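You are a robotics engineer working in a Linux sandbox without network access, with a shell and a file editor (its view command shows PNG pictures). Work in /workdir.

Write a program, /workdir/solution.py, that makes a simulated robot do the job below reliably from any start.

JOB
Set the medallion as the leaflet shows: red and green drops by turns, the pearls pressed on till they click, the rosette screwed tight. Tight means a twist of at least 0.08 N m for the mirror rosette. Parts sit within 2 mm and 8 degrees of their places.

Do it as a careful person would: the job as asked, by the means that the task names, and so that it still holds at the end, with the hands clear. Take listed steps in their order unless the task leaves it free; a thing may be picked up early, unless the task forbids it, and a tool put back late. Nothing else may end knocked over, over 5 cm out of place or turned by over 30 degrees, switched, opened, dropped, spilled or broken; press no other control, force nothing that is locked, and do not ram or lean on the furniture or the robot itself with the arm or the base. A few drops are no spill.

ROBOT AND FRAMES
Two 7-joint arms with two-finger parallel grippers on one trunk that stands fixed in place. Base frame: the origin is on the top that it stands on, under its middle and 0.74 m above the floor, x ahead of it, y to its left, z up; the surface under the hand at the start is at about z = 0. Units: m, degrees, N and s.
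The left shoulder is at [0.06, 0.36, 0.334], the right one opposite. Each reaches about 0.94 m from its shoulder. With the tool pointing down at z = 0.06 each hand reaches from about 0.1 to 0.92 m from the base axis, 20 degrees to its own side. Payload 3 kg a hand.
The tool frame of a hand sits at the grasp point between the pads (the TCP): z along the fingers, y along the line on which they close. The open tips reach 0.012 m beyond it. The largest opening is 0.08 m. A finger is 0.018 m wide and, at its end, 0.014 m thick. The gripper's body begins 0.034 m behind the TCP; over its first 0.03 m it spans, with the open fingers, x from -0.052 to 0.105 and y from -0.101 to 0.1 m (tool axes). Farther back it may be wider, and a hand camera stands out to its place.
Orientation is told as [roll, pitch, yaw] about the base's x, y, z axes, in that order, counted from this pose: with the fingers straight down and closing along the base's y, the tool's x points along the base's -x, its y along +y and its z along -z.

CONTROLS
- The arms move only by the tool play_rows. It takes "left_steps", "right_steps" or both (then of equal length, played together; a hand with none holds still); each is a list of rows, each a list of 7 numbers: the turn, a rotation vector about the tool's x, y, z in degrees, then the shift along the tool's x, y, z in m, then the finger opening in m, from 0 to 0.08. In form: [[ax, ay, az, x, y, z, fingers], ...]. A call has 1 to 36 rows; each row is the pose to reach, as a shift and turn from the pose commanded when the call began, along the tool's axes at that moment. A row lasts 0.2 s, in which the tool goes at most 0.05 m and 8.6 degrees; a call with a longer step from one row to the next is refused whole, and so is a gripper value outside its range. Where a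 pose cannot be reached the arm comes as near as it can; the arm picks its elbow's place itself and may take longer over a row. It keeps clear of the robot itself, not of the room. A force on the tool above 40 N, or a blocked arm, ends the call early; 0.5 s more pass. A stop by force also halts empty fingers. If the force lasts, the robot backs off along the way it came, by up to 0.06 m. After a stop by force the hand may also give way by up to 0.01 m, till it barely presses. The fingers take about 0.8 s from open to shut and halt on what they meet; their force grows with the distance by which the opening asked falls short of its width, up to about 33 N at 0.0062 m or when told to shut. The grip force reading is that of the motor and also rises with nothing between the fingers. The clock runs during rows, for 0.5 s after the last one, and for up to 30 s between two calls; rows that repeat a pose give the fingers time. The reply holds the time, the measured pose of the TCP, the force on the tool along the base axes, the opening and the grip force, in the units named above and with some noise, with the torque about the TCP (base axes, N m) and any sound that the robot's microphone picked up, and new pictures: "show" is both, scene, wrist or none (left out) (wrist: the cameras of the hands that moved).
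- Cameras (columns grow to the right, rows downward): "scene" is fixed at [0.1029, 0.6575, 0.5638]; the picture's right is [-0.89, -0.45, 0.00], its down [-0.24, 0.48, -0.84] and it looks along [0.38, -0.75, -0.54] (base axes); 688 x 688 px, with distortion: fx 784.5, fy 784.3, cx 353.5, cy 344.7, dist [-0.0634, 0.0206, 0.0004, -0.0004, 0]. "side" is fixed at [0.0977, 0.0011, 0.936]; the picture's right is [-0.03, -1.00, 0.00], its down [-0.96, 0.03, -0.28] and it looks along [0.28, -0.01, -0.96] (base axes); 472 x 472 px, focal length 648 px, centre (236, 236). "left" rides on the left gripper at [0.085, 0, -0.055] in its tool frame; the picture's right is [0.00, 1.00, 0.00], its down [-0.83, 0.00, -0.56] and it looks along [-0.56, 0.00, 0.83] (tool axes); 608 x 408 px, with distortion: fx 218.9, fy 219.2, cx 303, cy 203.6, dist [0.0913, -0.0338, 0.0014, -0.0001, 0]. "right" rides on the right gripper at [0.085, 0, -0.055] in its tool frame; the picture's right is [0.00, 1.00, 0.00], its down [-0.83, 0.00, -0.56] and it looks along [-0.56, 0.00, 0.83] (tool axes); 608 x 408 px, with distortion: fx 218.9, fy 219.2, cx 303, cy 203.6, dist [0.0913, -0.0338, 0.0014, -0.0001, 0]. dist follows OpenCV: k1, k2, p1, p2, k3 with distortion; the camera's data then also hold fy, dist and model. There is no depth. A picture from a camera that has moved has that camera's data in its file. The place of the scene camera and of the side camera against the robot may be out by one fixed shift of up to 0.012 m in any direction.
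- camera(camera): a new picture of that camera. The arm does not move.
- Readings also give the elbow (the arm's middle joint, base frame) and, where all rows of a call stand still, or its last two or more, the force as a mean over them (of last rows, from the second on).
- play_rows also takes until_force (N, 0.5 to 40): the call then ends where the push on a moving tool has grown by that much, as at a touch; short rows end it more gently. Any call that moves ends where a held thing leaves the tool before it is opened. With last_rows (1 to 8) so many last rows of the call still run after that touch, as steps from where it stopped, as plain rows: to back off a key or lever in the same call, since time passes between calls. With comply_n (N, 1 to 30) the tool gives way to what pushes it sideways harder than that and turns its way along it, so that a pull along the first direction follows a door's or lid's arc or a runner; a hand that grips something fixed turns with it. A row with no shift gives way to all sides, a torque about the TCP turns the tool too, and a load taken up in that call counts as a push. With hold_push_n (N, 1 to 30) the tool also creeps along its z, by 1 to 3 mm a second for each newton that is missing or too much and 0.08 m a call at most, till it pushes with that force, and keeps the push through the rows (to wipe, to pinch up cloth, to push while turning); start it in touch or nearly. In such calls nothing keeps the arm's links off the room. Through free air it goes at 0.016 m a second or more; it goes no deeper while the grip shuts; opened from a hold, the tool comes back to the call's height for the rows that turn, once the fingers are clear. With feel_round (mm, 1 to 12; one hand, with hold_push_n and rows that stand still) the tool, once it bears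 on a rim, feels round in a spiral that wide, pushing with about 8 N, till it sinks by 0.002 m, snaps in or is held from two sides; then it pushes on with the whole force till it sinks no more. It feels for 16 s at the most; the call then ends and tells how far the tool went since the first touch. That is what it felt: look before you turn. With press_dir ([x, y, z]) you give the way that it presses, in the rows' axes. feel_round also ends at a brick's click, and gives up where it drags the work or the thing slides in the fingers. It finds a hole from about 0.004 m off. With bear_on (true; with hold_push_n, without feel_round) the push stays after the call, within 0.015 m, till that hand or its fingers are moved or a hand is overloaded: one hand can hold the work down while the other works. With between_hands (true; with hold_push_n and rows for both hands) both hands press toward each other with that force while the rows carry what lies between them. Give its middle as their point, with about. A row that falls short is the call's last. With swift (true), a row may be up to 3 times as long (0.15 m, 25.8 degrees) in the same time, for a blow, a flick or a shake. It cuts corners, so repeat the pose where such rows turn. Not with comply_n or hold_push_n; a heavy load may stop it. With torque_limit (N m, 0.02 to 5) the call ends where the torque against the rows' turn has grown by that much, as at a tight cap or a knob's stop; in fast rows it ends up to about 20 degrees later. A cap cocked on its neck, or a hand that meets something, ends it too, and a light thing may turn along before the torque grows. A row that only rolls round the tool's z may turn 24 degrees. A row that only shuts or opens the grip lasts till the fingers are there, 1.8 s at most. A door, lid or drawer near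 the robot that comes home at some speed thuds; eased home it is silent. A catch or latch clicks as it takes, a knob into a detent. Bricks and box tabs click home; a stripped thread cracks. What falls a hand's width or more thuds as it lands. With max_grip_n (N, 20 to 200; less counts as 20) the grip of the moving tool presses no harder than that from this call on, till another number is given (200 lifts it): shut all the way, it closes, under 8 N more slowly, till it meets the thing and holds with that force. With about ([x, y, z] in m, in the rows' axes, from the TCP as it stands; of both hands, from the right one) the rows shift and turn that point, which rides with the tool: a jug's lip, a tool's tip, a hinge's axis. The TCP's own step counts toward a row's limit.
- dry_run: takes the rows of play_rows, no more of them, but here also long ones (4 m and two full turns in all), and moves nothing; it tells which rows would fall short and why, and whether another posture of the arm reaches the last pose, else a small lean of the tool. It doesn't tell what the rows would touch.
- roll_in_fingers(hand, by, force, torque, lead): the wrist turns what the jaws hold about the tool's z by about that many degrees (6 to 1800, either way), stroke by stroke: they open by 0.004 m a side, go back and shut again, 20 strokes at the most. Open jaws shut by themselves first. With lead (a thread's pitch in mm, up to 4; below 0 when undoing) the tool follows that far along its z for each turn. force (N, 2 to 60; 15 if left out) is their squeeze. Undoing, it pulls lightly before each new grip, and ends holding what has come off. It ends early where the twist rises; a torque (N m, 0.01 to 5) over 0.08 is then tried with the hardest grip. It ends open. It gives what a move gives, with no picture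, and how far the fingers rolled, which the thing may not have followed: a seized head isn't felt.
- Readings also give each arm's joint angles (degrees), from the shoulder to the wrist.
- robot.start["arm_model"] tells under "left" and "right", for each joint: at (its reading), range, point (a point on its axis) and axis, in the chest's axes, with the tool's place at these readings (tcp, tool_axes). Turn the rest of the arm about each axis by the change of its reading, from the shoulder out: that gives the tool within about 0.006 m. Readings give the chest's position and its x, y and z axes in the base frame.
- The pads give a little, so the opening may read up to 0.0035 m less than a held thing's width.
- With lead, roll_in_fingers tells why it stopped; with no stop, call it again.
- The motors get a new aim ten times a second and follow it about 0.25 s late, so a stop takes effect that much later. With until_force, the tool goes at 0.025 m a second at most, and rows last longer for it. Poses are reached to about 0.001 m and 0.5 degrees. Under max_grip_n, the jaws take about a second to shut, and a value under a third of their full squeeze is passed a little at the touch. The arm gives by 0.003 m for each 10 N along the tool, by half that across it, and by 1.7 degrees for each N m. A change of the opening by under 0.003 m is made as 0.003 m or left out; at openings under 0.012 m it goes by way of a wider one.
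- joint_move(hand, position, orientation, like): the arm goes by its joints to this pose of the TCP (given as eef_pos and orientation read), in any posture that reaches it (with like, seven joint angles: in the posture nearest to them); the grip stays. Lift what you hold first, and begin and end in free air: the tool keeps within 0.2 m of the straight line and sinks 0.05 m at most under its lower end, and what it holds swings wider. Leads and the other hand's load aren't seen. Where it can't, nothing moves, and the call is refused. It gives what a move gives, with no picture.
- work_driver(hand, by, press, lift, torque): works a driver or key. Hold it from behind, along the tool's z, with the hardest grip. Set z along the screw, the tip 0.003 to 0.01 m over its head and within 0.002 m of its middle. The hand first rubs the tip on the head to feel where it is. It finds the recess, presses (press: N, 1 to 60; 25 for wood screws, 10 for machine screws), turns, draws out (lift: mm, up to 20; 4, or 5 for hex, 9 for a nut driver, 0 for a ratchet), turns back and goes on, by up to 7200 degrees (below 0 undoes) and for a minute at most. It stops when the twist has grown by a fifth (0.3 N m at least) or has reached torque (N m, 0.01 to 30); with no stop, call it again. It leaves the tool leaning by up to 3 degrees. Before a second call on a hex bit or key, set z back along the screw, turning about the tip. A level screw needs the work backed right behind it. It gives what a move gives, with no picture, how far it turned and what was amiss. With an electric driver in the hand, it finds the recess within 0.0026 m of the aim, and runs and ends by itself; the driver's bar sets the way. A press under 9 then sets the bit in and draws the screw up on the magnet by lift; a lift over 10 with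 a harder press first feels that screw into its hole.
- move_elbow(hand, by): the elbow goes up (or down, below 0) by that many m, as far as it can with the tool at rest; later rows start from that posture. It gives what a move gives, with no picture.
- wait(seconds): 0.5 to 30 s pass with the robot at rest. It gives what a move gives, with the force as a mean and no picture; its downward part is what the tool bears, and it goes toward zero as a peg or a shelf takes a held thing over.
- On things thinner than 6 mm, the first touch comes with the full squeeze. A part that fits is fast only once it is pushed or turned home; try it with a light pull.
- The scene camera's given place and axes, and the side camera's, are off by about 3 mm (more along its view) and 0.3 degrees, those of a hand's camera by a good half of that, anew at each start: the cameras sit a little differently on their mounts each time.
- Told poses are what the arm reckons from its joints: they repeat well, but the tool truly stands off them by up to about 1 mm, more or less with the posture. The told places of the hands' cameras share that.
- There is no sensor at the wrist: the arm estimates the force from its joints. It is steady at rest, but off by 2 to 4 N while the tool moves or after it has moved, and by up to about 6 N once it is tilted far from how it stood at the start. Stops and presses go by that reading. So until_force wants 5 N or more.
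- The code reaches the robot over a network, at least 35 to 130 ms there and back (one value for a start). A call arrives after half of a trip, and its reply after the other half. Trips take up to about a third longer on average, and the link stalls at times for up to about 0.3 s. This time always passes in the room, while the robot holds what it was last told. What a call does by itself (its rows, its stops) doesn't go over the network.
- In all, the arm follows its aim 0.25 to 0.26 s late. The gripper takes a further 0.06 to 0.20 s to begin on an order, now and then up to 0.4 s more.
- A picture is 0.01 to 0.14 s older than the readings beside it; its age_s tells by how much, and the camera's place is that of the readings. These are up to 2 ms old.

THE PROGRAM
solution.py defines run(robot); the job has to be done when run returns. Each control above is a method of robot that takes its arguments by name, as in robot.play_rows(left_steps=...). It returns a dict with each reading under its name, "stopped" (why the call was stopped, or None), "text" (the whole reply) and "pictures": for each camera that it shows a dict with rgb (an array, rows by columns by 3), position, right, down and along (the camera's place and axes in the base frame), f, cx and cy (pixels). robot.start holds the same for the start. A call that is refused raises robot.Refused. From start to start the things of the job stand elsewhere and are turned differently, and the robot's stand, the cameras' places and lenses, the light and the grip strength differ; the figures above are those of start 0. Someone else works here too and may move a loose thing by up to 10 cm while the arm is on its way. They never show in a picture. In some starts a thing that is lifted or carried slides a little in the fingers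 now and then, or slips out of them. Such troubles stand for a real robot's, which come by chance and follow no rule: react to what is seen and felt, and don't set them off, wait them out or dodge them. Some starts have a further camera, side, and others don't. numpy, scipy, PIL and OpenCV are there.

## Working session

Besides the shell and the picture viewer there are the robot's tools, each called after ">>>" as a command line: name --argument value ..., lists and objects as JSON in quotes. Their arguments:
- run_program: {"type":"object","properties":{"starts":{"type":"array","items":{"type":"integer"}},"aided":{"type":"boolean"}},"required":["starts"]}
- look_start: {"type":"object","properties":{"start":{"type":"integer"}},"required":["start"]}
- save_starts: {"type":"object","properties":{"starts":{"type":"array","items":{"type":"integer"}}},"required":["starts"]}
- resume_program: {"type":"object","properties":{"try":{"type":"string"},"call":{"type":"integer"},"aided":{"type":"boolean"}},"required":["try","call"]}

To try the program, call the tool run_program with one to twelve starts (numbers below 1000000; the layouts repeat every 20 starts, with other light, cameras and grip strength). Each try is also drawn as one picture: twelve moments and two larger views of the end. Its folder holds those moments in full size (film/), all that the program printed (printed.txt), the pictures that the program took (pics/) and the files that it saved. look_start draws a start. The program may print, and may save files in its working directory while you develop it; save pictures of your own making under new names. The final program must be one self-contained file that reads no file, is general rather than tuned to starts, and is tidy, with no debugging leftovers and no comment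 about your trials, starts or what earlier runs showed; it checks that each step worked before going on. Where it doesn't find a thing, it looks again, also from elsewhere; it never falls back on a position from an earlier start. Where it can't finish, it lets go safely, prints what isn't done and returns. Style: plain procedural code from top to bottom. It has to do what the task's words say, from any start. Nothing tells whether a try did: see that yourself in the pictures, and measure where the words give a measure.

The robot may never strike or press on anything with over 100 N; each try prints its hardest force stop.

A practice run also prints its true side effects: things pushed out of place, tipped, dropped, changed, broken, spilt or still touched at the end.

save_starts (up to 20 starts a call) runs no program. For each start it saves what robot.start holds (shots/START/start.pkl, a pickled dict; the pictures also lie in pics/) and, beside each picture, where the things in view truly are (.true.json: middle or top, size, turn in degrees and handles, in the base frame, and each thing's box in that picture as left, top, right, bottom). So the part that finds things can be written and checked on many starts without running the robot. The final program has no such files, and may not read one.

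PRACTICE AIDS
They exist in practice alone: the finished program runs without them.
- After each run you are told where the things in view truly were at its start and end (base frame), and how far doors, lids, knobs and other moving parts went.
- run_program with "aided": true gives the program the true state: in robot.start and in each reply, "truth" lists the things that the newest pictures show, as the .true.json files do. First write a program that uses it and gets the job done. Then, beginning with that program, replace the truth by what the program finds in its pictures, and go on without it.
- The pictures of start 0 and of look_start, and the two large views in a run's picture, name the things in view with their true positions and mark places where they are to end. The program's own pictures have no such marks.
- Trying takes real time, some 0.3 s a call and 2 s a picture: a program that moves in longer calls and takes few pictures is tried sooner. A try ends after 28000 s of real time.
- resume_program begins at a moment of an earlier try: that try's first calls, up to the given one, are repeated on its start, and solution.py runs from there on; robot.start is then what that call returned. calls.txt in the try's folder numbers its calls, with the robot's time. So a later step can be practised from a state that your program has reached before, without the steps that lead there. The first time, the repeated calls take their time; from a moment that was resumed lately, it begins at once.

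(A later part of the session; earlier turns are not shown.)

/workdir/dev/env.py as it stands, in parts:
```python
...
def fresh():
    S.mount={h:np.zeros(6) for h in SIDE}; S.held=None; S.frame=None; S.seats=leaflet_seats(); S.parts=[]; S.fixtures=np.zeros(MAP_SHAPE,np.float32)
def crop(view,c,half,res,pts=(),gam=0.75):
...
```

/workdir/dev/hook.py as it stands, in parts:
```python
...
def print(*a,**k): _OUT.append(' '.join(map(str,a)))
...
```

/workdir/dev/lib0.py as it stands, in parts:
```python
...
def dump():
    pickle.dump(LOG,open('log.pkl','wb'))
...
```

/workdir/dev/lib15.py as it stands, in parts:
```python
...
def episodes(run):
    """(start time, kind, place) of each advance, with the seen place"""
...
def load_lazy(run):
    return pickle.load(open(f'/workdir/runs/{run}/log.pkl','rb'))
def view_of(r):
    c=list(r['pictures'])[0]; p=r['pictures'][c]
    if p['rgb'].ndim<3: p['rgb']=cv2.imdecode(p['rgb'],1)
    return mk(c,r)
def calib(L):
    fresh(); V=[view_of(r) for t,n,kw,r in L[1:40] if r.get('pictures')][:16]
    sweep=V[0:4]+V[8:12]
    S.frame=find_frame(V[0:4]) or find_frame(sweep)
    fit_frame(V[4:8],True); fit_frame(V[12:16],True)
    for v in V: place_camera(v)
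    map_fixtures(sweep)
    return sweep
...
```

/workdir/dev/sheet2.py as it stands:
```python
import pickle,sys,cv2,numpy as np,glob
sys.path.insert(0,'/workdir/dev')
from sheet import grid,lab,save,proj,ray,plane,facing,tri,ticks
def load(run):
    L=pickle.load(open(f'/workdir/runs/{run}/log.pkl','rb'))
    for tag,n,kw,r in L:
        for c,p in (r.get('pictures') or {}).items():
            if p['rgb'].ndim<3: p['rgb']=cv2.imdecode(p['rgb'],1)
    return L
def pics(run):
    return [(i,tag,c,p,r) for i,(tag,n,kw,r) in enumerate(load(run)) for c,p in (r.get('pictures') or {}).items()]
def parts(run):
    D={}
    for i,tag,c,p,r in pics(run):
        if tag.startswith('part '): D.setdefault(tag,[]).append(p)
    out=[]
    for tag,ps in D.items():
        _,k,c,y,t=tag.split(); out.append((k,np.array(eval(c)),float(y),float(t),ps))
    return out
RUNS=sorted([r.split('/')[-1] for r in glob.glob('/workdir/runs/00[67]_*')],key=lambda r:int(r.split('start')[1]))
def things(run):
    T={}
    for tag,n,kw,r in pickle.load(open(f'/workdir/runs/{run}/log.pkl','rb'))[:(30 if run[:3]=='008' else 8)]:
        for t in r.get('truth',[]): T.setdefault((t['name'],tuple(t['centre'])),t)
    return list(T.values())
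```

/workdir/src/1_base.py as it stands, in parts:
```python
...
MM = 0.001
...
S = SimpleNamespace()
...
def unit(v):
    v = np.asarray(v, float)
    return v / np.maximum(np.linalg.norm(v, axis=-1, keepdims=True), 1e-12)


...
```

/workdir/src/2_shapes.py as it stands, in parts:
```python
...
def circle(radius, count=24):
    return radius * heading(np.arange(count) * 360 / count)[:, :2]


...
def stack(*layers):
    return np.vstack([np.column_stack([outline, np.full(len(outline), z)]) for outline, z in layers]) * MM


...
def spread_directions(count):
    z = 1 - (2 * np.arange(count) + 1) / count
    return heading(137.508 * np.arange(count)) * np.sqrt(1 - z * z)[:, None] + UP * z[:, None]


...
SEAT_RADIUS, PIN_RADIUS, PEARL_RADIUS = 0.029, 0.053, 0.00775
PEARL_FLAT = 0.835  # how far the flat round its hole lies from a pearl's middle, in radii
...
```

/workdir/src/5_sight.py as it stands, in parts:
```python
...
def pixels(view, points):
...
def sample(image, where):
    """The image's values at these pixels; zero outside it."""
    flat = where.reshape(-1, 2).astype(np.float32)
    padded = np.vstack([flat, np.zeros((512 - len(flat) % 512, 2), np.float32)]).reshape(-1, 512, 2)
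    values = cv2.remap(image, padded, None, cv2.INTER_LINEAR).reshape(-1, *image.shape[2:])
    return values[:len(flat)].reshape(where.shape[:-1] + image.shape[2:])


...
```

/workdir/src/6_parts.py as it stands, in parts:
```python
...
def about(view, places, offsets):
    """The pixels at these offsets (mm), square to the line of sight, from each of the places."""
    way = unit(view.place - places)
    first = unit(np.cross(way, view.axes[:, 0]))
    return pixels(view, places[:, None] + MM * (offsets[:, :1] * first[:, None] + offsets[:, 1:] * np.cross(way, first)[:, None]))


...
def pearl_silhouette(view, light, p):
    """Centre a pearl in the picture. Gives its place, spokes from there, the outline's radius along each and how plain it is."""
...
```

>>> run_program --starts '[97,94,100,107,89,91]'

```text
start 97: the program ran to its end; ended at 1119 s after 616 calls; force stops 0; side effects: none; picture: runs/012_start97/film.png
truly, at the start (base frame, m): red drop stone middle [0.441, 0.111, 0.017], turned -1.0 degrees; green drop stone middle [0.252, 0.09, 0.017], turned 24.0 degrees; red drop stone middle [0.301, 0.124, 0.017], turned 118.0 degrees; green drop stone middle [0.496, 0.051, 0.007], turned 80.0 degrees; red drop stone middle [0.398, -0.214, 0.017], turned -161.0 degrees; green drop stone middle [0.466, -0.237, 0.017], turned 124.0 degrees; half drilled pearl middle [0.35, 0.155, 0.017], turned 90.0 degrees; half drilled pearl middle [0.348, 0.101, 0.017], turned -132.0 degrees; half drilled pearl middle [0.294, 0.212, 0.007], turned -103.0 degrees; half drilled pearl middle [0.351, -0.154, 0.017], turned 120.0 degrees; half drilled pearl middle [0.312, -0.275, 0.017], turned -18.0 degrees; half drilled pearl middle [0.243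, -0.11, 0.017], turned 166.0 degrees; mirror rosette middle [0.516, -0.13, 0.02], turned 116.0 degrees; medallion frame middle [0.37, -0.04, 0.026], turned -90.0 degrees; blue setting board middle [0.355, -0.04, 0.009], turned -90.0 degrees; medallion leaflet middle [0.622, -0.021, 0.133], turned -89.0 degrees
truly, at the end (base frame, m): red drop stone middle [0.398, -0.023, 0.041], turned 29.0 degrees; green drop stone middle [0.373, -0.009, 0.041], turned 90.0 degrees; red drop stone middle [0.348, -0.024, 0.041], turned 150.0 degrees; green drop stone middle [0.348, -0.053, 0.041], turned -150.0 degrees; red drop stone middle [0.373, -0.067, 0.041], turned -89.0 degrees; green drop stone middle [0.398, -0.052, 0.041], turned -29.0 degrees; half drilled pearl middle [0.32, -0.038, 0.043], turned 16.0 degrees; half drilled pearl middle [0.346, 0.008, 0.043], turned -112.0 degrees; half drilled pearl middle [0.399, 0.008, 0.043], turned -132.0 degrees; half drilled pearl middle [0.4, -0.084, 0.043], turned 135.0 degrees; half drilled pearl middle [0.347, -0.084, 0.043], turned -48.0 degrees; half drilled pearl middle [0.426, -0.037, 0.043], turned 154.0 degrees; mirror rosette middle [0.373, -0.038, 0.046], turned 51.0 degrees; pink kurti middle [0.375, -0.573, 0.032], its own corners (two of the hem, then the upper outer ends) [[0.37, -0.494, 0.001], [0.378, -0.566, 0.001], [0.276, -0.622, 0.001], [0.451, -0.518, 0.001]], the middle of its top edge [0.352, -0.657, 0.005], 20% lying open; pearl thread middle [0.408, 0.413, 0.005]; reel holder middle [0.53, 0.34, 0.023], turned -90.0 degrees
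END 1118.5 []

start 94: the program ran to its end; ended at 1081 s after 577 calls; force stops 0; side effects: none; picture: runs/012_start94/film.png
truly, at the start (base frame, m): red drop stone middle [0.512, 0.116, 0.007], turned -83.0 degrees; green drop stone middle [0.239, -0.153, 0.017], turned 127.0 degrees; red drop stone middle [0.356, 0.35, 0.007], turned -28.0 degrees; green drop stone middle [0.469, -0.112, 0.017], turned -1.0 degrees; red drop stone middle [0.466, -0.144, 0.017], turned 176.0 degrees; green drop stone middle [0.381, -0.158, 0.017], turned -136.0 degrees; half drilled pearl middle [0.399, 0.218, 0.017], turned 174.0 degrees; half drilled pearl middle [0.368, 0.195, 0.017], turned 86.0 degrees; half drilled pearl middle [0.295, 0.326, 0.007], turned -17.0 degrees; half drilled pearl middle [0.355, -0.075, 0.017], turned 90.0 degrees; half drilled pearl middle [0.283, -0.199, 0.007], turned 107.0 degrees; half drilled pearl middle [0.222, 0.014, 0.007], turned 43.0 degrees; mirror rosette middle [0.423, -0.07, 0.022], turned 90.0 degrees; medallion leaflet middle [0.622, 0.037, 0.133], turned -92.0 degrees; reel holder middle [0.53, 0.44, 0.023], turned -90.0 degrees; medallion frame middle [0.37, 0.06, 0.026], turned -90.0 degrees
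truly, at the end (base frame, m): red drop stone middle [0.396, 0.077, 0.041], turned 29.0 degrees; green drop stone middle [0.345, 0.049, 0.041], turned -150.0 degrees; red drop stone middle [0.37, 0.034, 0.041], turned -91.0 degrees; green drop stone middle [0.371, 0.092, 0.041], turned 89.0 degrees; red drop stone middle [0.345, 0.078, 0.041], turned 149.0 degrees; green drop stone middle [0.395, 0.048, 0.041], turned -31.0 degrees; half drilled pearl middle [0.343, 0.018, 0.043], turned 143.0 degrees; half drilled pearl middle [0.397, 0.109, 0.043], turned 95.0 degrees; half drilled pearl middle [0.396, 0.017, 0.043], turned 136.0 degrees; half drilled pearl middle [0.344, 0.109, 0.043], turned 91.0 degrees; half drilled pearl middle [0.317, 0.064, 0.043], turned 21.0 degrees; half drilled pearl middle [0.423, 0.062, 0.043], turned 42.0 degrees; mirror rosette middle [0.37, 0.063, 0.046], turned 96.0 degrees; pink kurti middle [0.374, -0.473, 0.032], its own corners (two of the hem, then the upper outer ends) [[0.37, -0.394, 0.001], [0.378, -0.466, 0.001], [0.276, -0.522, 0.001], [0.451, -0.418, 0.001]], the middle of its top edge [0.352, -0.557, 0.005], 20% lying open; pearl thread middle [0.408, 0.513, 0.005]; reel holder middle [0.53, 0.44, 0.023], turned -90.0 degrees
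END 1081.1 []

start 100: the program ran to its end; ended at 1618 s after 773 calls; force stops 0; side effects: none; picture: runs/012_start100/film.png
truly, at the start (base frame, m): red drop stone middle [0.365, 0.08, 0.017], turned -108.0 degrees; green drop stone middle [0.237, 0.153, 0.017], turned -5.0 degrees; red drop stone middle [0.481, 0.258, 0.007], turned 149.0 degrees; green drop stone middle [0.491, 0.004, 0.007], turned -130.0 degrees; red drop stone middle [0.482, -0.186, 0.013], turned 22.0 degrees; green drop stone middle [0.374, -0.245, 0.017], turned 179.0 degrees; half drilled pearl middle [0.362, 0.162, 0.017], turned 72.0 degrees; half drilled pearl middle [0.4, 0.106, 0.017], turned 6.0 degrees; half drilled pearl middle [0.296, 0.238, 0.007], turned -54.0 degrees; half drilled pearl middle [0.404, -0.193, 0.017], turned -30.0 degrees; half drilled pearl middle [0.276, -0.211, 0.017], turned 148.0 degrees; half drilled pearl middle [0.228, -0.076, 0.007], turned -87.0 degrees; mirror rosette middle [0.486, -0.13, 0.015], turned 14.0 degrees; reel holder middle [0.53, 0.34, 0.023], turned -90.0 degrees; medallion leaflet middle [0.619, -0.057, 0.133], turned -90.0 degrees; pearl thread middle [0.408, 0.413, 0.005]
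truly, at the end (base frame, m): red drop stone middle [0.37, -0.071, 0.041], turned -91.0 degrees; green drop stone middle [0.395, -0.055, 0.041], turned -28.0 degrees; red drop stone middle [0.395, -0.026, 0.041], turned 30.0 degrees; green drop stone middle [0.345, -0.056, 0.041], turned -152.0 degrees; red drop stone middle [0.345, -0.026, 0.041], turned 150.0 degrees; green drop stone middle [0.37, -0.013, 0.041], turned 89.0 degrees; half drilled pearl middle [0.397, 0.005, 0.043], turned 97.0 degrees; half drilled pearl middle [0.344, 0.005, 0.043], turned 1.0 degrees; half drilled pearl middle [0.344, -0.087, 0.043], turned -115.0 degrees; half drilled pearl middle [0.397, -0.087, 0.043], turned -5.0 degrees; half drilled pearl middle [0.317, -0.041, 0.043], turned 99.0 degrees; half drilled pearl middle [0.423, -0.041, 0.043], turned 73.0 degrees; mirror rosette middle [0.37, -0.041, 0.046], turned 48.0 degrees; pink kurti middle [0.374, -0.573, 0.032], its own corners (two of the hem, then the upper outer ends) [[0.37, -0.494, 0.001], [0.378, -0.566, 0.001], [0.276, -0.622, 0.001], [0.451, -0.518, 0.001]], the middle of its top edge [0.351, -0.657, 0.005], 20% lying open; pearl thread middle [0.408, 0.413, 0.005]; reel holder middle [0.53, 0.34, 0.023], turned -90.0 degrees
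END 1618.2 []

start 107: the program ran to its end; ended at 1253 s after 648 calls; force stops 0; side effects: none; picture: runs/012_start107/film.png
truly, at the start (base frame, m): red drop stone middle [0.422, 0.102, 0.017], turned 133.0 degrees; green drop stone middle [0.377, -0.312, 0.007], turned 173.0 degrees; red drop stone middle [0.396, 0.252, 0.007], turned 151.0 degrees; green drop stone middle [0.493, 0.162, 0.007], turned -86.0 degrees; red drop stone middle [0.482, -0.251, 0.013], turned 0.0 degrees; green drop stone middle [0.486, -0.058, 0.007], turned -94.0 degrees; half drilled pearl middle [0.336, 0.158, 0.017], turned 3.0 degrees; half drilled pearl middle [0.377, 0.098, 0.017], turned -171.0 degrees; half drilled pearl middle [0.253, 0.163, 0.017], turned 147.0 degrees; half drilled pearl middle [0.357, -0.134, 0.017], turned 94.0 degrees; half drilled pearl middle [0.216, -0.254, 0.007], turned -121.0 degrees; half drilled pearl middle [0.246, -0.107, 0.017], turned 123.0 degrees; mirror rosette middle [0.445, -0.187, 0.022], turned -164.0 degrees; medallion leaflet middle [0.619, -0.033, 0.133], turned -92.0 degrees; reel holder middle [0.53, 0.34, 0.023], turned -90.0 degrees; medallion frame middle [0.37, -0.04, 0.026], turned -90.0 degrees
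truly, at the end (base frame, m): red drop stone middle [0.395, -0.025, 0.041], turned 31.0 degrees; green drop stone middle [0.395, -0.054, 0.041], turned -30.0 degrees; red drop stone middle [0.37, -0.069, 0.041], turned -90.0 degrees; green drop stone middle [0.345, -0.055, 0.041], turned -150.0 degrees; red drop stone middle [0.345, -0.025, 0.041], turned 150.0 degrees; green drop stone middle [0.37, -0.01, 0.041], turned 90.0 degrees; half drilled pearl middle [0.397, 0.006, 0.043], turned 75.0 degrees; half drilled pearl middle [0.344, -0.086, 0.043], turned 179.0 degrees; half drilled pearl middle [0.397, -0.086, 0.043], turned 124.0 degrees; half drilled pearl middle [0.344, 0.006, 0.043], turned 108.0 degrees; half drilled pearl middle [0.317, -0.04, 0.043], turned 68.0 degrees; half drilled pearl middle [0.423, -0.04, 0.043], turned 110.0 degrees; mirror rosette middle [0.283, 0.044, 0.022], turned -126.0 degrees; pink kurti middle [0.374, -0.573, 0.032], its own corners (two of the hem, then the upper outer ends) [[0.37, -0.494, 0.001], [0.378, -0.566, 0.001], [0.276, -0.622, 0.001], [0.451, -0.518, 0.001]], the middle of its top edge [0.351, -0.657, 0.005], 20% lying open; teal end bead middle [0.335, 0.511, 0.01], turned 90.0 degrees; pearl thread middle [0.408, 0.413, 0.005]
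END 1252.8 [('rosette', False, False)]

start 89: the program ran to its end; ended at 2540 s after 1436 calls; force stops 0; side effects: none; picture: runs/012_start89/film.png
truly, at the start (base frame, m): red drop stone middle [0.467, 0.094, 0.017], turned 60.0 degrees; green drop stone middle [0.369, -0.333, 0.007], turned 139.0 degrees; red drop stone middle [0.3, -0.156, 0.017], turned 55.0 degrees; green drop stone middle [0.482, -0.105, 0.013], turned -3.0 degrees; red drop stone middle [0.402, -0.241, 0.017], turned 49.0 degrees; green drop stone middle [0.449, -0.241, 0.017], turned -164.0 degrees; half drilled pearl middle [0.35, 0.155, 0.017], turned 90.0 degrees; half drilled pearl middle [0.352, 0.09, 0.017], turned 90.0 degrees; half drilled pearl middle [0.257, 0.182, 0.017], turned -93.0 degrees; half drilled pearl middle [0.341, -0.188, 0.017], turned -13.0 degrees; half drilled pearl middle [0.289, -0.306, 0.007], turned 121.0 degrees; half drilled pearl middle [0.217, -0.063, 0.007], turned 60.0 degrees; mirror rosette middle [0.409, -0.183, 0.022], turned 178.0 degrees; reel holder middle [0.53, 0.34, 0.023], turned -90.0 degrees; medallion leaflet middle [0.62, -0.028, 0.133], turned -88.0 degrees; pearl thread middle [0.408, 0.413, 0.005]
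truly, at the end (base frame, m): red drop stone middle [0.373, -0.069, 0.041], turned -91.0 degrees; green drop stone middle [0.373, -0.01, 0.041], turned 90.0 degrees; red drop stone middle [0.398, -0.025, 0.041], turned 30.0 degrees; green drop stone middle [0.348, -0.054, 0.041], turned -151.0 degrees; red drop stone middle [0.348, -0.025, 0.041], turned 150.0 degrees; green drop stone middle [0.398, -0.054, 0.041], turned -30.0 degrees; half drilled pearl middle [0.355, 0.155, 0.017], turned 89.0 degrees; half drilled pearl middle [0.399, -0.086, 0.043], turned 102.0 degrees; half drilled pearl middle [0.346, -0.085, 0.043], turned -173.0 degrees; half drilled pearl middle [0.347, 0.006, 0.043], turned 17.0 degrees; half drilled pearl middle [0.287, 0.038, 0.017], turned 100.0 degrees; half drilled pearl middle [0.217, -0.063, 0.007], turned 60.0 degrees; mirror rosette middle [0.411, -0.183, 0.022], turned 178.0 degrees; pink kurti middle [0.375, -0.573, 0.032], its own corners (two of the hem, then the upper outer ends) [[0.37, -0.494, 0.001], [0.378, -0.566, 0.001], [0.276, -0.622, 0.001], [0.451, -0.518, 0.001]], the middle of its top edge [0.352, -0.657, 0.005], 20% lying open; teal end bead middle [0.335, 0.511, 0.01], turned 90.0 degrees; pearl thread middle [0.408, 0.413, 0.005]
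END 2540.3 [('pearl', False, False), ('pearl', False, False), ('pearl', False, False), ('rosette', False, False)]

start 91: the program ran to its end; ended at 946 s after 518 calls; force stops 1, the hardest at 40 N; side effects: none; picture: runs/012_start91/film.png
truly, at the start (base frame, m): red drop stone middle [0.483, 0.138, 0.012], turned -58.0 degrees; green drop stone middle [0.215, 0.008, 0.007], turned -8.0 degrees; red drop stone middle [0.318, 0.113, 0.017], turned 84.0 degrees; green drop stone middle [0.492, 0.04, 0.007], turned -7.0 degrees; red drop stone middle [0.49, -0.148, 0.007], turned 65.0 degrees; green drop stone middle [0.345, -0.243, 0.017], turned 30.0 degrees; half drilled pearl middle [0.387, 0.142, 0.017], turned -80.0 degrees; half drilled pearl middle [0.352, 0.09, 0.017], turned 90.0 degrees; half drilled pearl middle [0.292, 0.19, 0.017], turned 5.0 degrees; half drilled pearl middle [0.355, -0.175, 0.017], turned 90.0 degrees; half drilled pearl middle [0.31, -0.292, 0.007], turned 43.0 degrees; half drilled pearl middle [0.2, -0.078, 0.007], turned 137.0 degrees; mirror rosette middle [0.45, -0.209, 0.022], turned 108.0 degrees; medallion frame middle [0.37, -0.04, 0.026], turned -90.0 degrees; blue setting board middle [0.355, -0.04, 0.009], turned -90.0 degrees; medallion leaflet middle [0.626, -0.051, 0.133], turned -92.0 degrees
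truly, at the end (base frame, m): red drop stone middle [0.372, -0.071, 0.041], turned -90.0 degrees; green drop stone middle [0.397, -0.056, 0.041], turned -30.0 degrees; red drop stone middle [0.397, -0.027, 0.041], turned 30.0 degrees; green drop stone middle [0.347, -0.057, 0.041], turned -150.0 degrees; red drop stone middle [0.347, -0.027, 0.041], turned 150.0 degrees; green drop stone middle [0.373, -0.013, 0.041], turned 90.0 degrees; half drilled pearl middle [0.319, -0.042, 0.043], turned -155.0 degrees; half drilled pearl middle [0.399, -0.088, 0.043], turned 84.0 degrees; half drilled pearl middle [0.346, -0.088, 0.043], turned -72.0 degrees; half drilled pearl middle [0.346, 0.004, 0.043], turned 109.0 degrees; half drilled pearl middle [0.399, 0.004, 0.043], turned 13.0 degrees; half drilled pearl middle [0.425, -0.042, 0.043], turned 112.0 degrees; mirror rosette middle [0.372, -0.042, 0.046], turned 144.0 degrees; pink kurti middle [0.375, -0.573, 0.032], its own corners (two of the hem, then the upper outer ends) [[0.37, -0.494, 0.001], [0.378, -0.566, 0.001], [0.276, -0.622, 0.001], [0.451, -0.518, 0.001]], the middle of its top edge [0.352, -0.657, 0.005], 20% lying open; teal end bead middle [0.335, 0.511, 0.01], turned 90.0 degrees; pearl thread middle [0.408, 0.413, 0.005]
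END 946.2 []
```

```bash
cd /workdir && cat > dev/log.sh <<'EOF'
# brief log of a run: bash dev/log.sh 010_start65 [width] [from-time]
grep -v 'in hand\|touch$\|heard: snap$' /workdir/runs/$1/out.txt | awk -v t=${3:-0} '/^==/{on=($2>=t)} on||t==0' | sed -E 's/([0-9]\.[0-9]{2})[0-9]+/\1/g; s/ +/ /g; s/\(1 is at the shoulder\)//; s/another posture of the arm reaches the last pose/AP/; s/out of reach, approached as far as the arm can/OOR/; s/\.0([],])/\1/g' | cut -c1-${2:-200}
EOF
n=$(grep "== .* rosette" runs/012_start107/out.txt | head -1 | cut -d' ' -f2); bash dev/log.sh 012_start107 190 $n | head -50
```

```text
== 962.7 right rosette [ 445. -187. 22.]
 seen rosette [ 444.9 -186.7 22.5] tilt 0.0 yaw 134.60 91.98
 plan True 0.0 [ 444.9 -186.7 38. ] [ 0. 0. 95.] 0.04
 grip [-0.2 -0. -0.2] width 0.03 0.03
 frame 0.73 [0.4 0.4 0.5] -0.27
 slipped
 down [0. 0.6 4.8] [283.2 43.3 37.7] [0.1, -0.1, 135.2] tilt 0.29
== 996.9 right rosette [282. 42.6 26.8]
 not there
survey [ 0.4 -0. 0. ] [('rosette', [283, 44, 22], 0, 1.0), ('pearl', [259, 48, 16], 0, 0.1), ('pearl', [498, 294, 6], 0, 0.06), ('pearl', [481, 298, 6], 0, 0.05), ('pearl', [262, 33, 16], 0,
== 1028.9 left rosette [283. 44. 22.]
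 not there
survey [ 0.4 -0. 0. ] [('pearl', [483, 301, 6], 0, 0.08), ('pearl', [496, 295, 6], 0, 0.08), ('pearl', [274, 43, 16], 0, 0.05), ('pearl', [484, 394, 6], 0, 0.04)]
survey [ 0.4 -0. 0. ] [('rosette', [283, 44, 22], 0, 1.0), ('pearl', [496, 294, 6], 0, 0.14), ('pearl', [273, 34, 16], 0, 0.1), ('pearl', [255, 46, 16], 0, 0.08), ('pearl', [481, 301, 6], 0,
== 1122.7 right rosette [283. 44. 22.]
 >> 605 play_rows right hand OOR: row 6 (row 6: the arm would meet the robot's body; short by 0.01 m and 1.0 degrees)
 >> 607 play_rows right hand OOR: row 7 (row 7: the arm would meet the robot's body; short by 0.03 m and 4.0 degrees)
 not there
survey [ 0.4 -0. 0. ] [('rosette', [283, 45, 22], 0, 1.0), ('pearl', [277, 34, 16], 0, 0.07), ('pearl', [258, 45, 16], 0, 0.07), ('pearl', [484, 300, 6], 0, 0.06)]
== 1160.4 left rosette [283. 45. 22.]
 not there
survey [ 0.4 -0. 0. ] [('red', [375, -106, 16], 50, 1.0), ('pearl', [499, 292, 6], 0, 0.12), ('pearl', [486, 298, 6], 0, 0.07), ('pearl', [274, 43, 16], 0, 0.06), ('pearl', [481, 394, 6], 0,
survey [ 0.4 -0. 0. ] [('rosette', [282, 44, 22], 0, 1.0), ('pearl', [481, 298, 6], 0, 0.14), ('pearl', [502, 292, 6], 0, 0.09), ('pearl', [258, 46, 16], 0, 0.08), ('pearl', [276, 55, 16], 0
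END 1252.8 [('rosette', False, False)]
```

```bash
cd /workdir && n=$(grep "== .* pearl" runs/012_start89/out.txt | head -1 | cut -d' ' -f2); bash dev/log.sh 012_start89 150 $n | grep -v "frame\|home\|press\|grip \[" | head -110
```

```text
== 449.2 right pearl [ 338.5 -126.5 16. ]
 hole 3 1.71 28.01 0.95 0.96
 seen pearl [ 339.3 -126.5 15.5] tilt 0.0 yaw 1.58e-11 0
 plan True 0.06 [ 339.3 -126.5 23.5] [ 0. 0. 85.] 0.02
 lowered [[0.2, 1.1, 0.2], [0.6, -0.3, -0.1], [-0.9, -0.5, -0.4]] [-0.2 -0.4 -1.3] height 1.3 [0.4, -1.2, 0.1]
== 491.7 right pearl [350.5 89.5 16. ]
 hole 6 6.16 81.51 0.90 0.93
 seen pearl [351.8 90.4 15.6] tilt 81.51 yaw -3.00 0
 costs None 2.34
 plan False 2.34 [351.8 95.9 23.4] [-0. 35. 90.] 0.02
 down [-0.9 0.4 0.2] [280.5 37. 27.4] [-0.1, -25, 75.1] tilt 21.85
== 538.6 right pearl [281.2 42.4 17.5]
 hole 6 12.79 80.72 0.81 0.90
 seen pearl [283.3 37.7 16.5] tilt 80.72 yaw -4.93 0
 costs None 1.96
 plan False 1.97 [282.3 31.7 24.2] [ -0. -24. 80.] 0.02
 down [ 0.2 0.4 -0. ] [277.8 45.5 25.8] [0, 45, 134.9] tilt 12.42
== 588.1 right pearl [282.1 42.3 16.9]
 hole 6 3.66 93.00 0.87 0.93
 seen pearl [280. 43.7 15.6] tilt 0.0 yaw 2.89e-12 0
 plan True 0.0 [280. 43.7 23.6] [ 0. 0. 130.] 0.02
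 lowered [[0.3, -0.3, 0.5], [-0.1, 0.1, -0.2], [-0.5, 0.2, 0.2]] [ 0.3 -0.3 -1.9] height 1.9 [0.9, 1.3, 0.7]
== 646.1 right pearl [256. 182.5 16. ]
 hole 6 2.77 90.48 0.80 0.90
 seen pearl [258.1 182.4 15.7] tilt 0.0 yaw 5.80e-12 0
 plan True 0.0 [258.1 182.4 23.7] [ 0. 0. 140.] 0.02
 lowered [[0.1, -0.3, 0.3], [-0.2, -0.3, -0.1], [0.2, -0.2, -0.1]] [-0.1 -0.1 -4.9] height 4.9 [0.4, -1, -1.2]
 pushed 3.6 [0, -1.2, -1]
 lowered [[-0.2, -0.3, -0.4], [0.2, 0.5, -0.1], [-0, -0.7, 0.3]] [-0.6 0.3 -2.2] height 2.2 [1.4, 1.4, 0.6]
== 714.0 right pearl [ 289. -305. 6.]
 >> 424 play_rows right hand OOR: row 4 (row 4: joint 4 at its end ; short by 0.01 m and 0.0 degrees)
 >> 426 play_rows right hand OOR: row 1 (row 1: joint 4 at its end ; short by 0.00 m and 5.0 degrees)
 >> 428 play_rows right hand OOR: row 2 (row 2: joint 4 at its end ; short by 0.00 m and 3.0 degrees)
 >> 430 play_rows right hand OOR: row 6 (row 6: joint 4 at its end ; short by 0.00 m and 3.0 degrees)
 hole 6 7.83 130.66 0.63 0.75
 seen pearl [ 289.5 -305.9 5.3] tilt 0.0 yaw -6.92e-12 0
 costs None 2.23
 plan False 2.24 [ 290.1 -304.5 15. ] [ 0. 24. 65.] 0.02
 down [-0.3 -0.1 -0.5] [281.1 42.2 26. ] [0, 20, 135.2] tilt 4.08
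== 758.7 right pearl [281.7 41.9 15.6]
 hole 6 4.37 81.51 0.83 0.92
 seen pearl [281.2 41.8 15.6] tilt 81.51 yaw -3.00 0
 costs None 2.05
 plan False 2.05 [281.2 47.2 23.4] [-0. 35. 90.] 0.02
 down [-0.1 0.4 -0.2] [281.3 37.1 27.7] [0.5, -25, 75.1] tilt 21.95
== 805.3 right pearl [281.8 42.4 17.1]
 hole 6 10.89 70.04 0.82 0.90
 seen pearl [280.7 40.6 16.3] tilt 70.04 yaw -16.89 0
 costs None 1.87
 plan False 1.88 [279. 36.9 23.6] [ 0. -12. 65.] 0.02
 down [-0.3 -0.1 -0.8] [279.3 45.6 25.8] [0, 45.2, 135.4] tilt 12.83
== 851.8 right pearl [281.8 41.9 17.6]
 hole 6 4.19 84.65 0.86 0.92
 seen pearl [280.3 44.2 15.5] tilt 84.65 yaw 5.37 0
 costs None 2.20
 plan False 2.21 [279.9 49.1 24. ] [ 0. 45. 95.] 0.02
 down [ 0.1 0. -0.7] [279.5 35.4 25.7] [0.3, -25.1, 74.9] tilt 15.03
== 900.4 right pearl [282. 42. 16.5]
 hole 6 16.75 80.11 0.78 0.90
 seen pearl [281. 40. 16.4] tilt 80.11 yaw -15.04 0
 costs None 1.99
 plan False 1.99 [277.9 34.7 24.1] [ -0. -24. 60.] 0.02
 down [-0.1 -0.1 -1.1] [278.7 46.6 26.4] [0.3, 45.1, 135.1] tilt 15.08
== 948.7 right pearl [281.9 41.9 15.8]
 hole 6 4.50 82.11 0.88 0.92
 seen pearl [279.8 43. 15.9] tilt 82.11 yaw 7.64 0
 costs None 2.08
 plan False 2.08 [279.3 48.4 23.7] [ 0. 35. 95.] 0.02
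 down [-0. 0.3 -0.1] [280.6 37.5 27.5] [0.5, -25, 75] tilt 22.31
== 996.4 right pearl [281.9 42.3 17.2]
 hole 6 26.41 115.56 0.80 0.90
 seen pearl [280.1 34.8 16.6] tilt 115.56 yaw -27.92 0
 costs None 4.20
 plan False 4.2 [278.5 28.9 24.2] [ 0. -24. 75.] 0.02
 down [-0.1 0.2 -0.9] [278.2 46. 26.4] [-0.2, 44.9, 135] tilt 46.86
== 1044.2 right pearl [282. 42.2 17. ]
 hole 6 3.59 84.65 0.85 0.92
 seen pearl [281.2 43.1 16.5] tilt 0.0 yaw -1.25e-11 0
 plan True 0.0 [281.2 43.1 24.5] [ 0. 0. 130.] 0.02
 lowered [[0.2, 0.4, 0.2], [-0.3, -0.4, -0.2], [-0.3, -0.4, 0.2]] [-0.1 -0.3 -6.5] height 6.5 [2.1, 2.3, 1.2]
 lowered [[-0.6, 0.2, 0.1], [0.8, 0.4, -0.4], [-0.5, -0.1, -0.2]] [-0.4 -0.3 -6.5] height 6.5 [0.4, 0.4, -0.8]
 lowered [[-0.3, -0.6, -0.5], [-0.5, -0, -0.4], [0.8, -0.2, -0.1]] [-0.4 0.1 -6. ] height 6.0 [2.2, 2.2, -0.4]
 lowered [[-0, -0.1, 0.2], [-0.2, -0.3, -0.5], [-0.8, -0.2, -0]] [-0.4 -0.4 -6.4] height 6.4 [1.7, 1.7, -1]
 lowered [[0, -0.2, -0.7], [-0.4, 0.4, 0.5], [0.1, -0.1, -0.4]] [-0.1 0.2 -6.1] height 6.1 [1.3, 0, -0.2]
 down [-0. -0.1 0.4] [281.8 42.1 23.3] [0, 0.1, 134.8] tilt 0.22
== 1115.3 right pearl [282. 41.9 16.1]
 hole 6 4.74 77.97 0.74 0.92
 seen pearl [281.9 41.9 16.7] tilt 77.97 yaw 5.59 0
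 costs None 1.73
 plan False 1.74 [281.4 47.3 24.5] [ 0. 35. 95.] 0.02
 down [-0.3 -0. 0.8] [280.8 37.6 26. ] [0, -25.4, 75] tilt 18.02
== 1161.4 right pearl [281.7 42. 17.9]
 hole 6 18.35 142.93 0.59 0.93
 seen pearl [284.1 35.6 16.8] tilt 142.93 yaw 3.62 0
 costs None 5.54
 plan False 5.54 [282.5 29.7 24.5] [ 0. -24. 75.] 0.02
 down [-0.1 -0. -0.9] [277.9 45.7 25.9] [-0.3, 45.2, 134.7] tilt 75.12
== 1208.3 right pearl [281.9 42. 16.9]
 hole 6 6.11 78.95 0.81 0.92
 seen pearl [282.2 42.3 16.5] tilt 78.95 yaw -0.47 0
 costs None 1.88
 plan False 1.88 [281.7 47.8 24.3] [ 0. 35. 95.] 0.02
 down [-0.3 0.2 0.6] [280.7 37.8 26.5] [0.1, -25.1, 74.8] tilt 19.95
== 1254.6 right pearl [281.7 42.2 17.8]
 hole 6 12.99 123.25 0.77 0.91
 seen pearl [281.1 39.9 16.5] tilt 123.25 yaw 113.51 0
 costs None 4.92
 plan False 4.92 [285.2 39.2 23.8] [ 0. -12. 170.] 0.02
 down [-0.1 -0.1 -0.8] [278.5 44.9 25.8] [-0.2, 45.1, 134.9] tilt 68.53
== 1303.5 right pearl [281.9 41.9 17.6]
```

```bash
cd /workdir && cat > dev/t16.py <<'EOF'
# add the pearl inspections of more runs to dev/pearls.pkl
exec(open('/workdir/dev/lib15.py').read())
out=pickle.load(open('/workdir/dev/pearls.pkl','rb'))
for run in sys.argv[1:]:
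    L=load_lazy(run); calib(L); E=[e for e in episodes(run) if e['kind']=='pearl' and e['p'] is not None]
    out=[d for d in out if d['run']!=run]
    for k,e in enumerate(E[:22]):
        txt='\n'.join(e['lines']); good='home? pearl' in txt; refused=txt.count('lowered')>4 and not good
        R=[r for t,nn,kw,r in L[1:] if r.get('pictures') and e['t']<r['t']<=e['end']]
        V=[]; n=int(re.search(r'hole (\d)',txt)[1])
        for r in R[:n]:
            v=view_of(r); V.append(SimpleNamespace(hand=v.hand,lens=v.lens,tool=v.tool,opening=v.opening,place=v.place,axes=v.axes))
        on_felt=bool((abs((e['p']-S.board.p)@S.board.R)[:2]<[0.1,0.22]).all())
        out.append(dict(run=run,k=k,p=e['p'],views=V,label='up' if good else 'tipped' if refused else '?',felt=on_felt))
    print(run,len(E),len(out))
pickle.dump(out,open('/workdir/dev/pearls.pkl','wb'))
EOF
python dev/t16.py 012_start89 012_start91 012_start94 012_start97 012_start100 012_start107
cat > dev/t19.py <<'EOF'
exec(open('/workdir/dev/env.py').read())
fresh(); D=pickle.load(open('/workdir/dev/pearls.pkl','rb'))
rows=[]
for a in sys.argv[1:]:
    r,k=a.split('/'); d=[d for d in D if d['run'].endswith('start'+r) and d['k']==int(k)][0]
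    ims=[]
    for v in d['views']:
        v.rgb=cv2.GaussianBlur(v.lens['rgb'].astype(np.float32),(0,0),0.7)
        light=np.log(v.rgb[...,:2].mean(2)+30); light=np.minimum(light,0.1+np.median(sample(light,about(v,d['p'][None],circle(3.5)))))
        q,spokes,radius,plain=pearl_silhouette(v,light,d['p'])
        ims.append(crop(v,q,0.012,0.00014,[((q+spokes*radius[:,None])[abs(radius-PEARL_RADIUS)>0.25*MM],(255,0,255))],gam=0.7))
    ims+=[ims[0]*0]*(6-len(ims)); rows.append(np.hstack(ims))
cv2.imwrite('/workdir/v/a.png',cv2.cvtColor(np.vstack(rows),cv2.COLOR_RGB2BGR))
EOF
python dev/t19.py 89/1 89/2 89/3 89/6 89/7 89/8 89/12
```

```text
012_start89 43 133
012_start91 8 141
012_start94 9 150
012_start97 7 157
012_start100 10 167
012_start107 6 173
```

View /workdir/v/a.png

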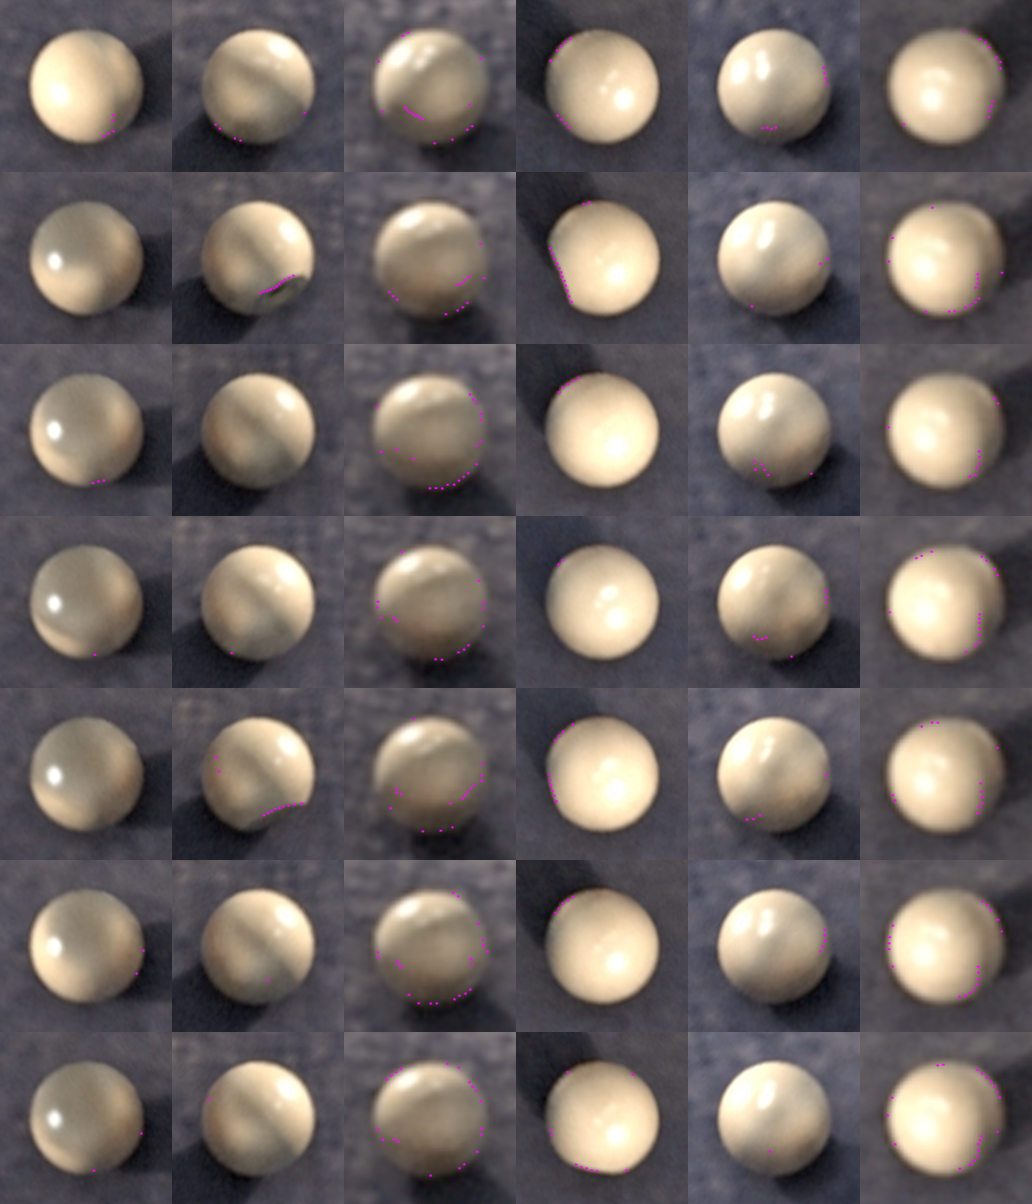

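```bash
cd /workdir && python dev/t19.py 89/9 89/10 89/11 89/13 89/14 89/15 89/16 89/17 && cat > dev/t28.py <<'EOF'
exec(open('/workdir/dev/env.py').read())
fresh(); D=pickle.load(open('/workdir/dev/pearls.pkl','rb'))
for d in D:
    d['id']=d['run'].split('start')[1]+'/'+str(d['k'])
    if d['id'] in ('89/1','89/6','89/8','89/10'): d['label']='up'
    if d['id'] in ('89/2','89/7','89/9','89/11','69/9','69/10','69/16','74/6','74/53','78/7','80/46'): d['label']='tipped'
    for v in d['views']: v.rgb=cv2.GaussianBlur(v.lens['rgb'].astype(np.float32),(0,0),0.7)
def hd(views,near,off=30,clip=0.1,wi=1.0,sig=0.22,pl=0.1,dead=0.0):
    holes, evidence = HOLES, 0
    for view in views:
        light = np.log(view.rgb[..., :2].mean(2) + off); k=(100+off)/130; light=light*k
        light = np.minimum(light, clip + np.median(sample(light, about(view, near[None], circle(3.5)))))
        p, spokes, radius, plain = pearl_silhouette(view, light, near)
        outward, facing = holes @ spokes.T, holes @ unit(view.place - p)
        middle = np.arctan2(facing[:, None], outward)
        half = np.arccos(np.minimum(PEARL_FLAT / np.hypot(facing[:, None], outward), 1))
        rims = PEARL_RADIUS * np.where(outward > PEARL_FLAT, np.cos([half + middle, half - abs(middle)]), 1)
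        like=lambda m: 1/(1+(np.maximum(abs(m)-dead*MM,0)/(sig*MM))**2)
        notched=np.maximum(wi*like(radius-rims[0]),like(radius-rims[1])); whole=like(radius-PEARL_RADIUS)
        mouth = p + holes * 5.5 * MM
        dark = np.sort(sample(light, pixels(view, mouth + AROUND)), 0)[1] - sample(light, pixels(view, mouth))
        evidence = evidence + (notched - whole) @ plain + 6 * np.clip(2 * facing - 0.9, 0, 1) * np.clip(dark * 4 - 0.4, -0.5, 1.5)
    return holes[evidence.argmax()], evidence.max()
HOLES=spread_directions(2500); sw=unit(np.cross(HOLES,[3,5,1])); AROUND=np.stack([a*sw+b*np.cross(HOLES,sw) for a,b in circle(3.3*MM,8)])
def test(**k):
    R={}
    for d in D:
        if d['felt'] and d['label']!='?': R.setdefault((d['label'],len(d['views'])),[]).append((round(float(hd(d['views'],d['p'],**k)[1]),1),d['id']))
    print(k); 
    for key,r in sorted(R.items()):
        r=sorted(r,reverse=key[0]=='up'); print('   ',key,len(r),' '.join(f'{a}({b})' for a,b in r[:6]),'med',r[len(r)//2][0],flush=True)
if __name__=='__main__':
    for k in eval(sys.argv[1]): test(**k)
EOF
python dev/t28.py "[{},dict(wi=0.4),dict(off=300,clip=0.3,wi=0.4)]" > /tmp/a & python dev/t28.py "[dict(off=300,clip=0.1,wi=0.4),dict(off=300,clip=0.3,wi=0.4,dead=0.12),dict(off=100,clip=0.0,wi=0.4,dead=0.12)]"; wait; cat /tmp/a
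```

```text
{'off': 300, 'clip': 0.1, 'wi': 0.4}
    ('tipped', 3) 5 2.7(78/5) 3.9(69/11) 5.2(74/7) 9.3(80/6) 15.4(69/7) med 5.2
    ('tipped', 6) 46 2.8(74/9) 3.9(89/12) 5.2(80/41) 5.4(74/10) 5.7(74/8) 5.9(89/2) med 12.6
    ('up', 3) 51 5.0(87/2) 3.6(87/3) 3.1(87/0) 2.9(94/0) 2.8(94/1) 2.2(74/2) med 1.0
    ('up', 6) 14 5.4(89/1) 4.3(89/3) 4.1(89/10) 3.8(89/8) 2.9(100/9) 2.7(89/6) med 1.4
{'off': 300, 'clip': 0.3, 'wi': 0.4, 'dead': 0.12}
    ('tipped', 3) 5 2.4(69/11) 2.9(78/5) 4.2(74/7) 10.1(80/6) 17.0(69/7) med 4.2
    ('tipped', 6) 46 3.7(89/12) 4.1(74/10) 4.4(74/9) 4.8(74/8) 4.8(80/41) 5.0(89/7) med 14.8
    ('up', 3) 51 5.5(87/2) 3.6(87/3) 2.7(87/0) 2.0(87/1) 1.9(74/2) 1.7(68/3) med 0.3
    ('up', 6) 14 5.7(89/1) 4.2(89/10) 3.7(89/3) 2.9(100/9) 1.7(89/6) 1.5(89/8) med 0.8
{'off': 100, 'clip': 0.0, 'wi': 0.4, 'dead': 0.12}
    ('tipped', 3) 5 1.8(69/11) 3.3(78/5) 5.2(74/7) 8.7(80/6) 17.2(69/7) med 5.2
    ('tipped', 6) 46 3.3(74/10) 3.3(89/12) 4.2(74/9) 5.3(80/41) 5.4(74/11) 6.0(89/7) med 15.5
    ('up', 3) 51 5.6(87/2) 4.2(87/3) 2.3(87/0) 2.0(87/1) 1.9(74/2) 1.6(68/3) med 0.4
    ('up', 6) 14 5.3(89/1) 4.4(89/3) 4.2(89/10) 3.4(89/6) 3.3(100/9) 2.6(89/8) med 1.1
```

```bash
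sleep 45; cat /tmp/a
```

```text
(no output)
```

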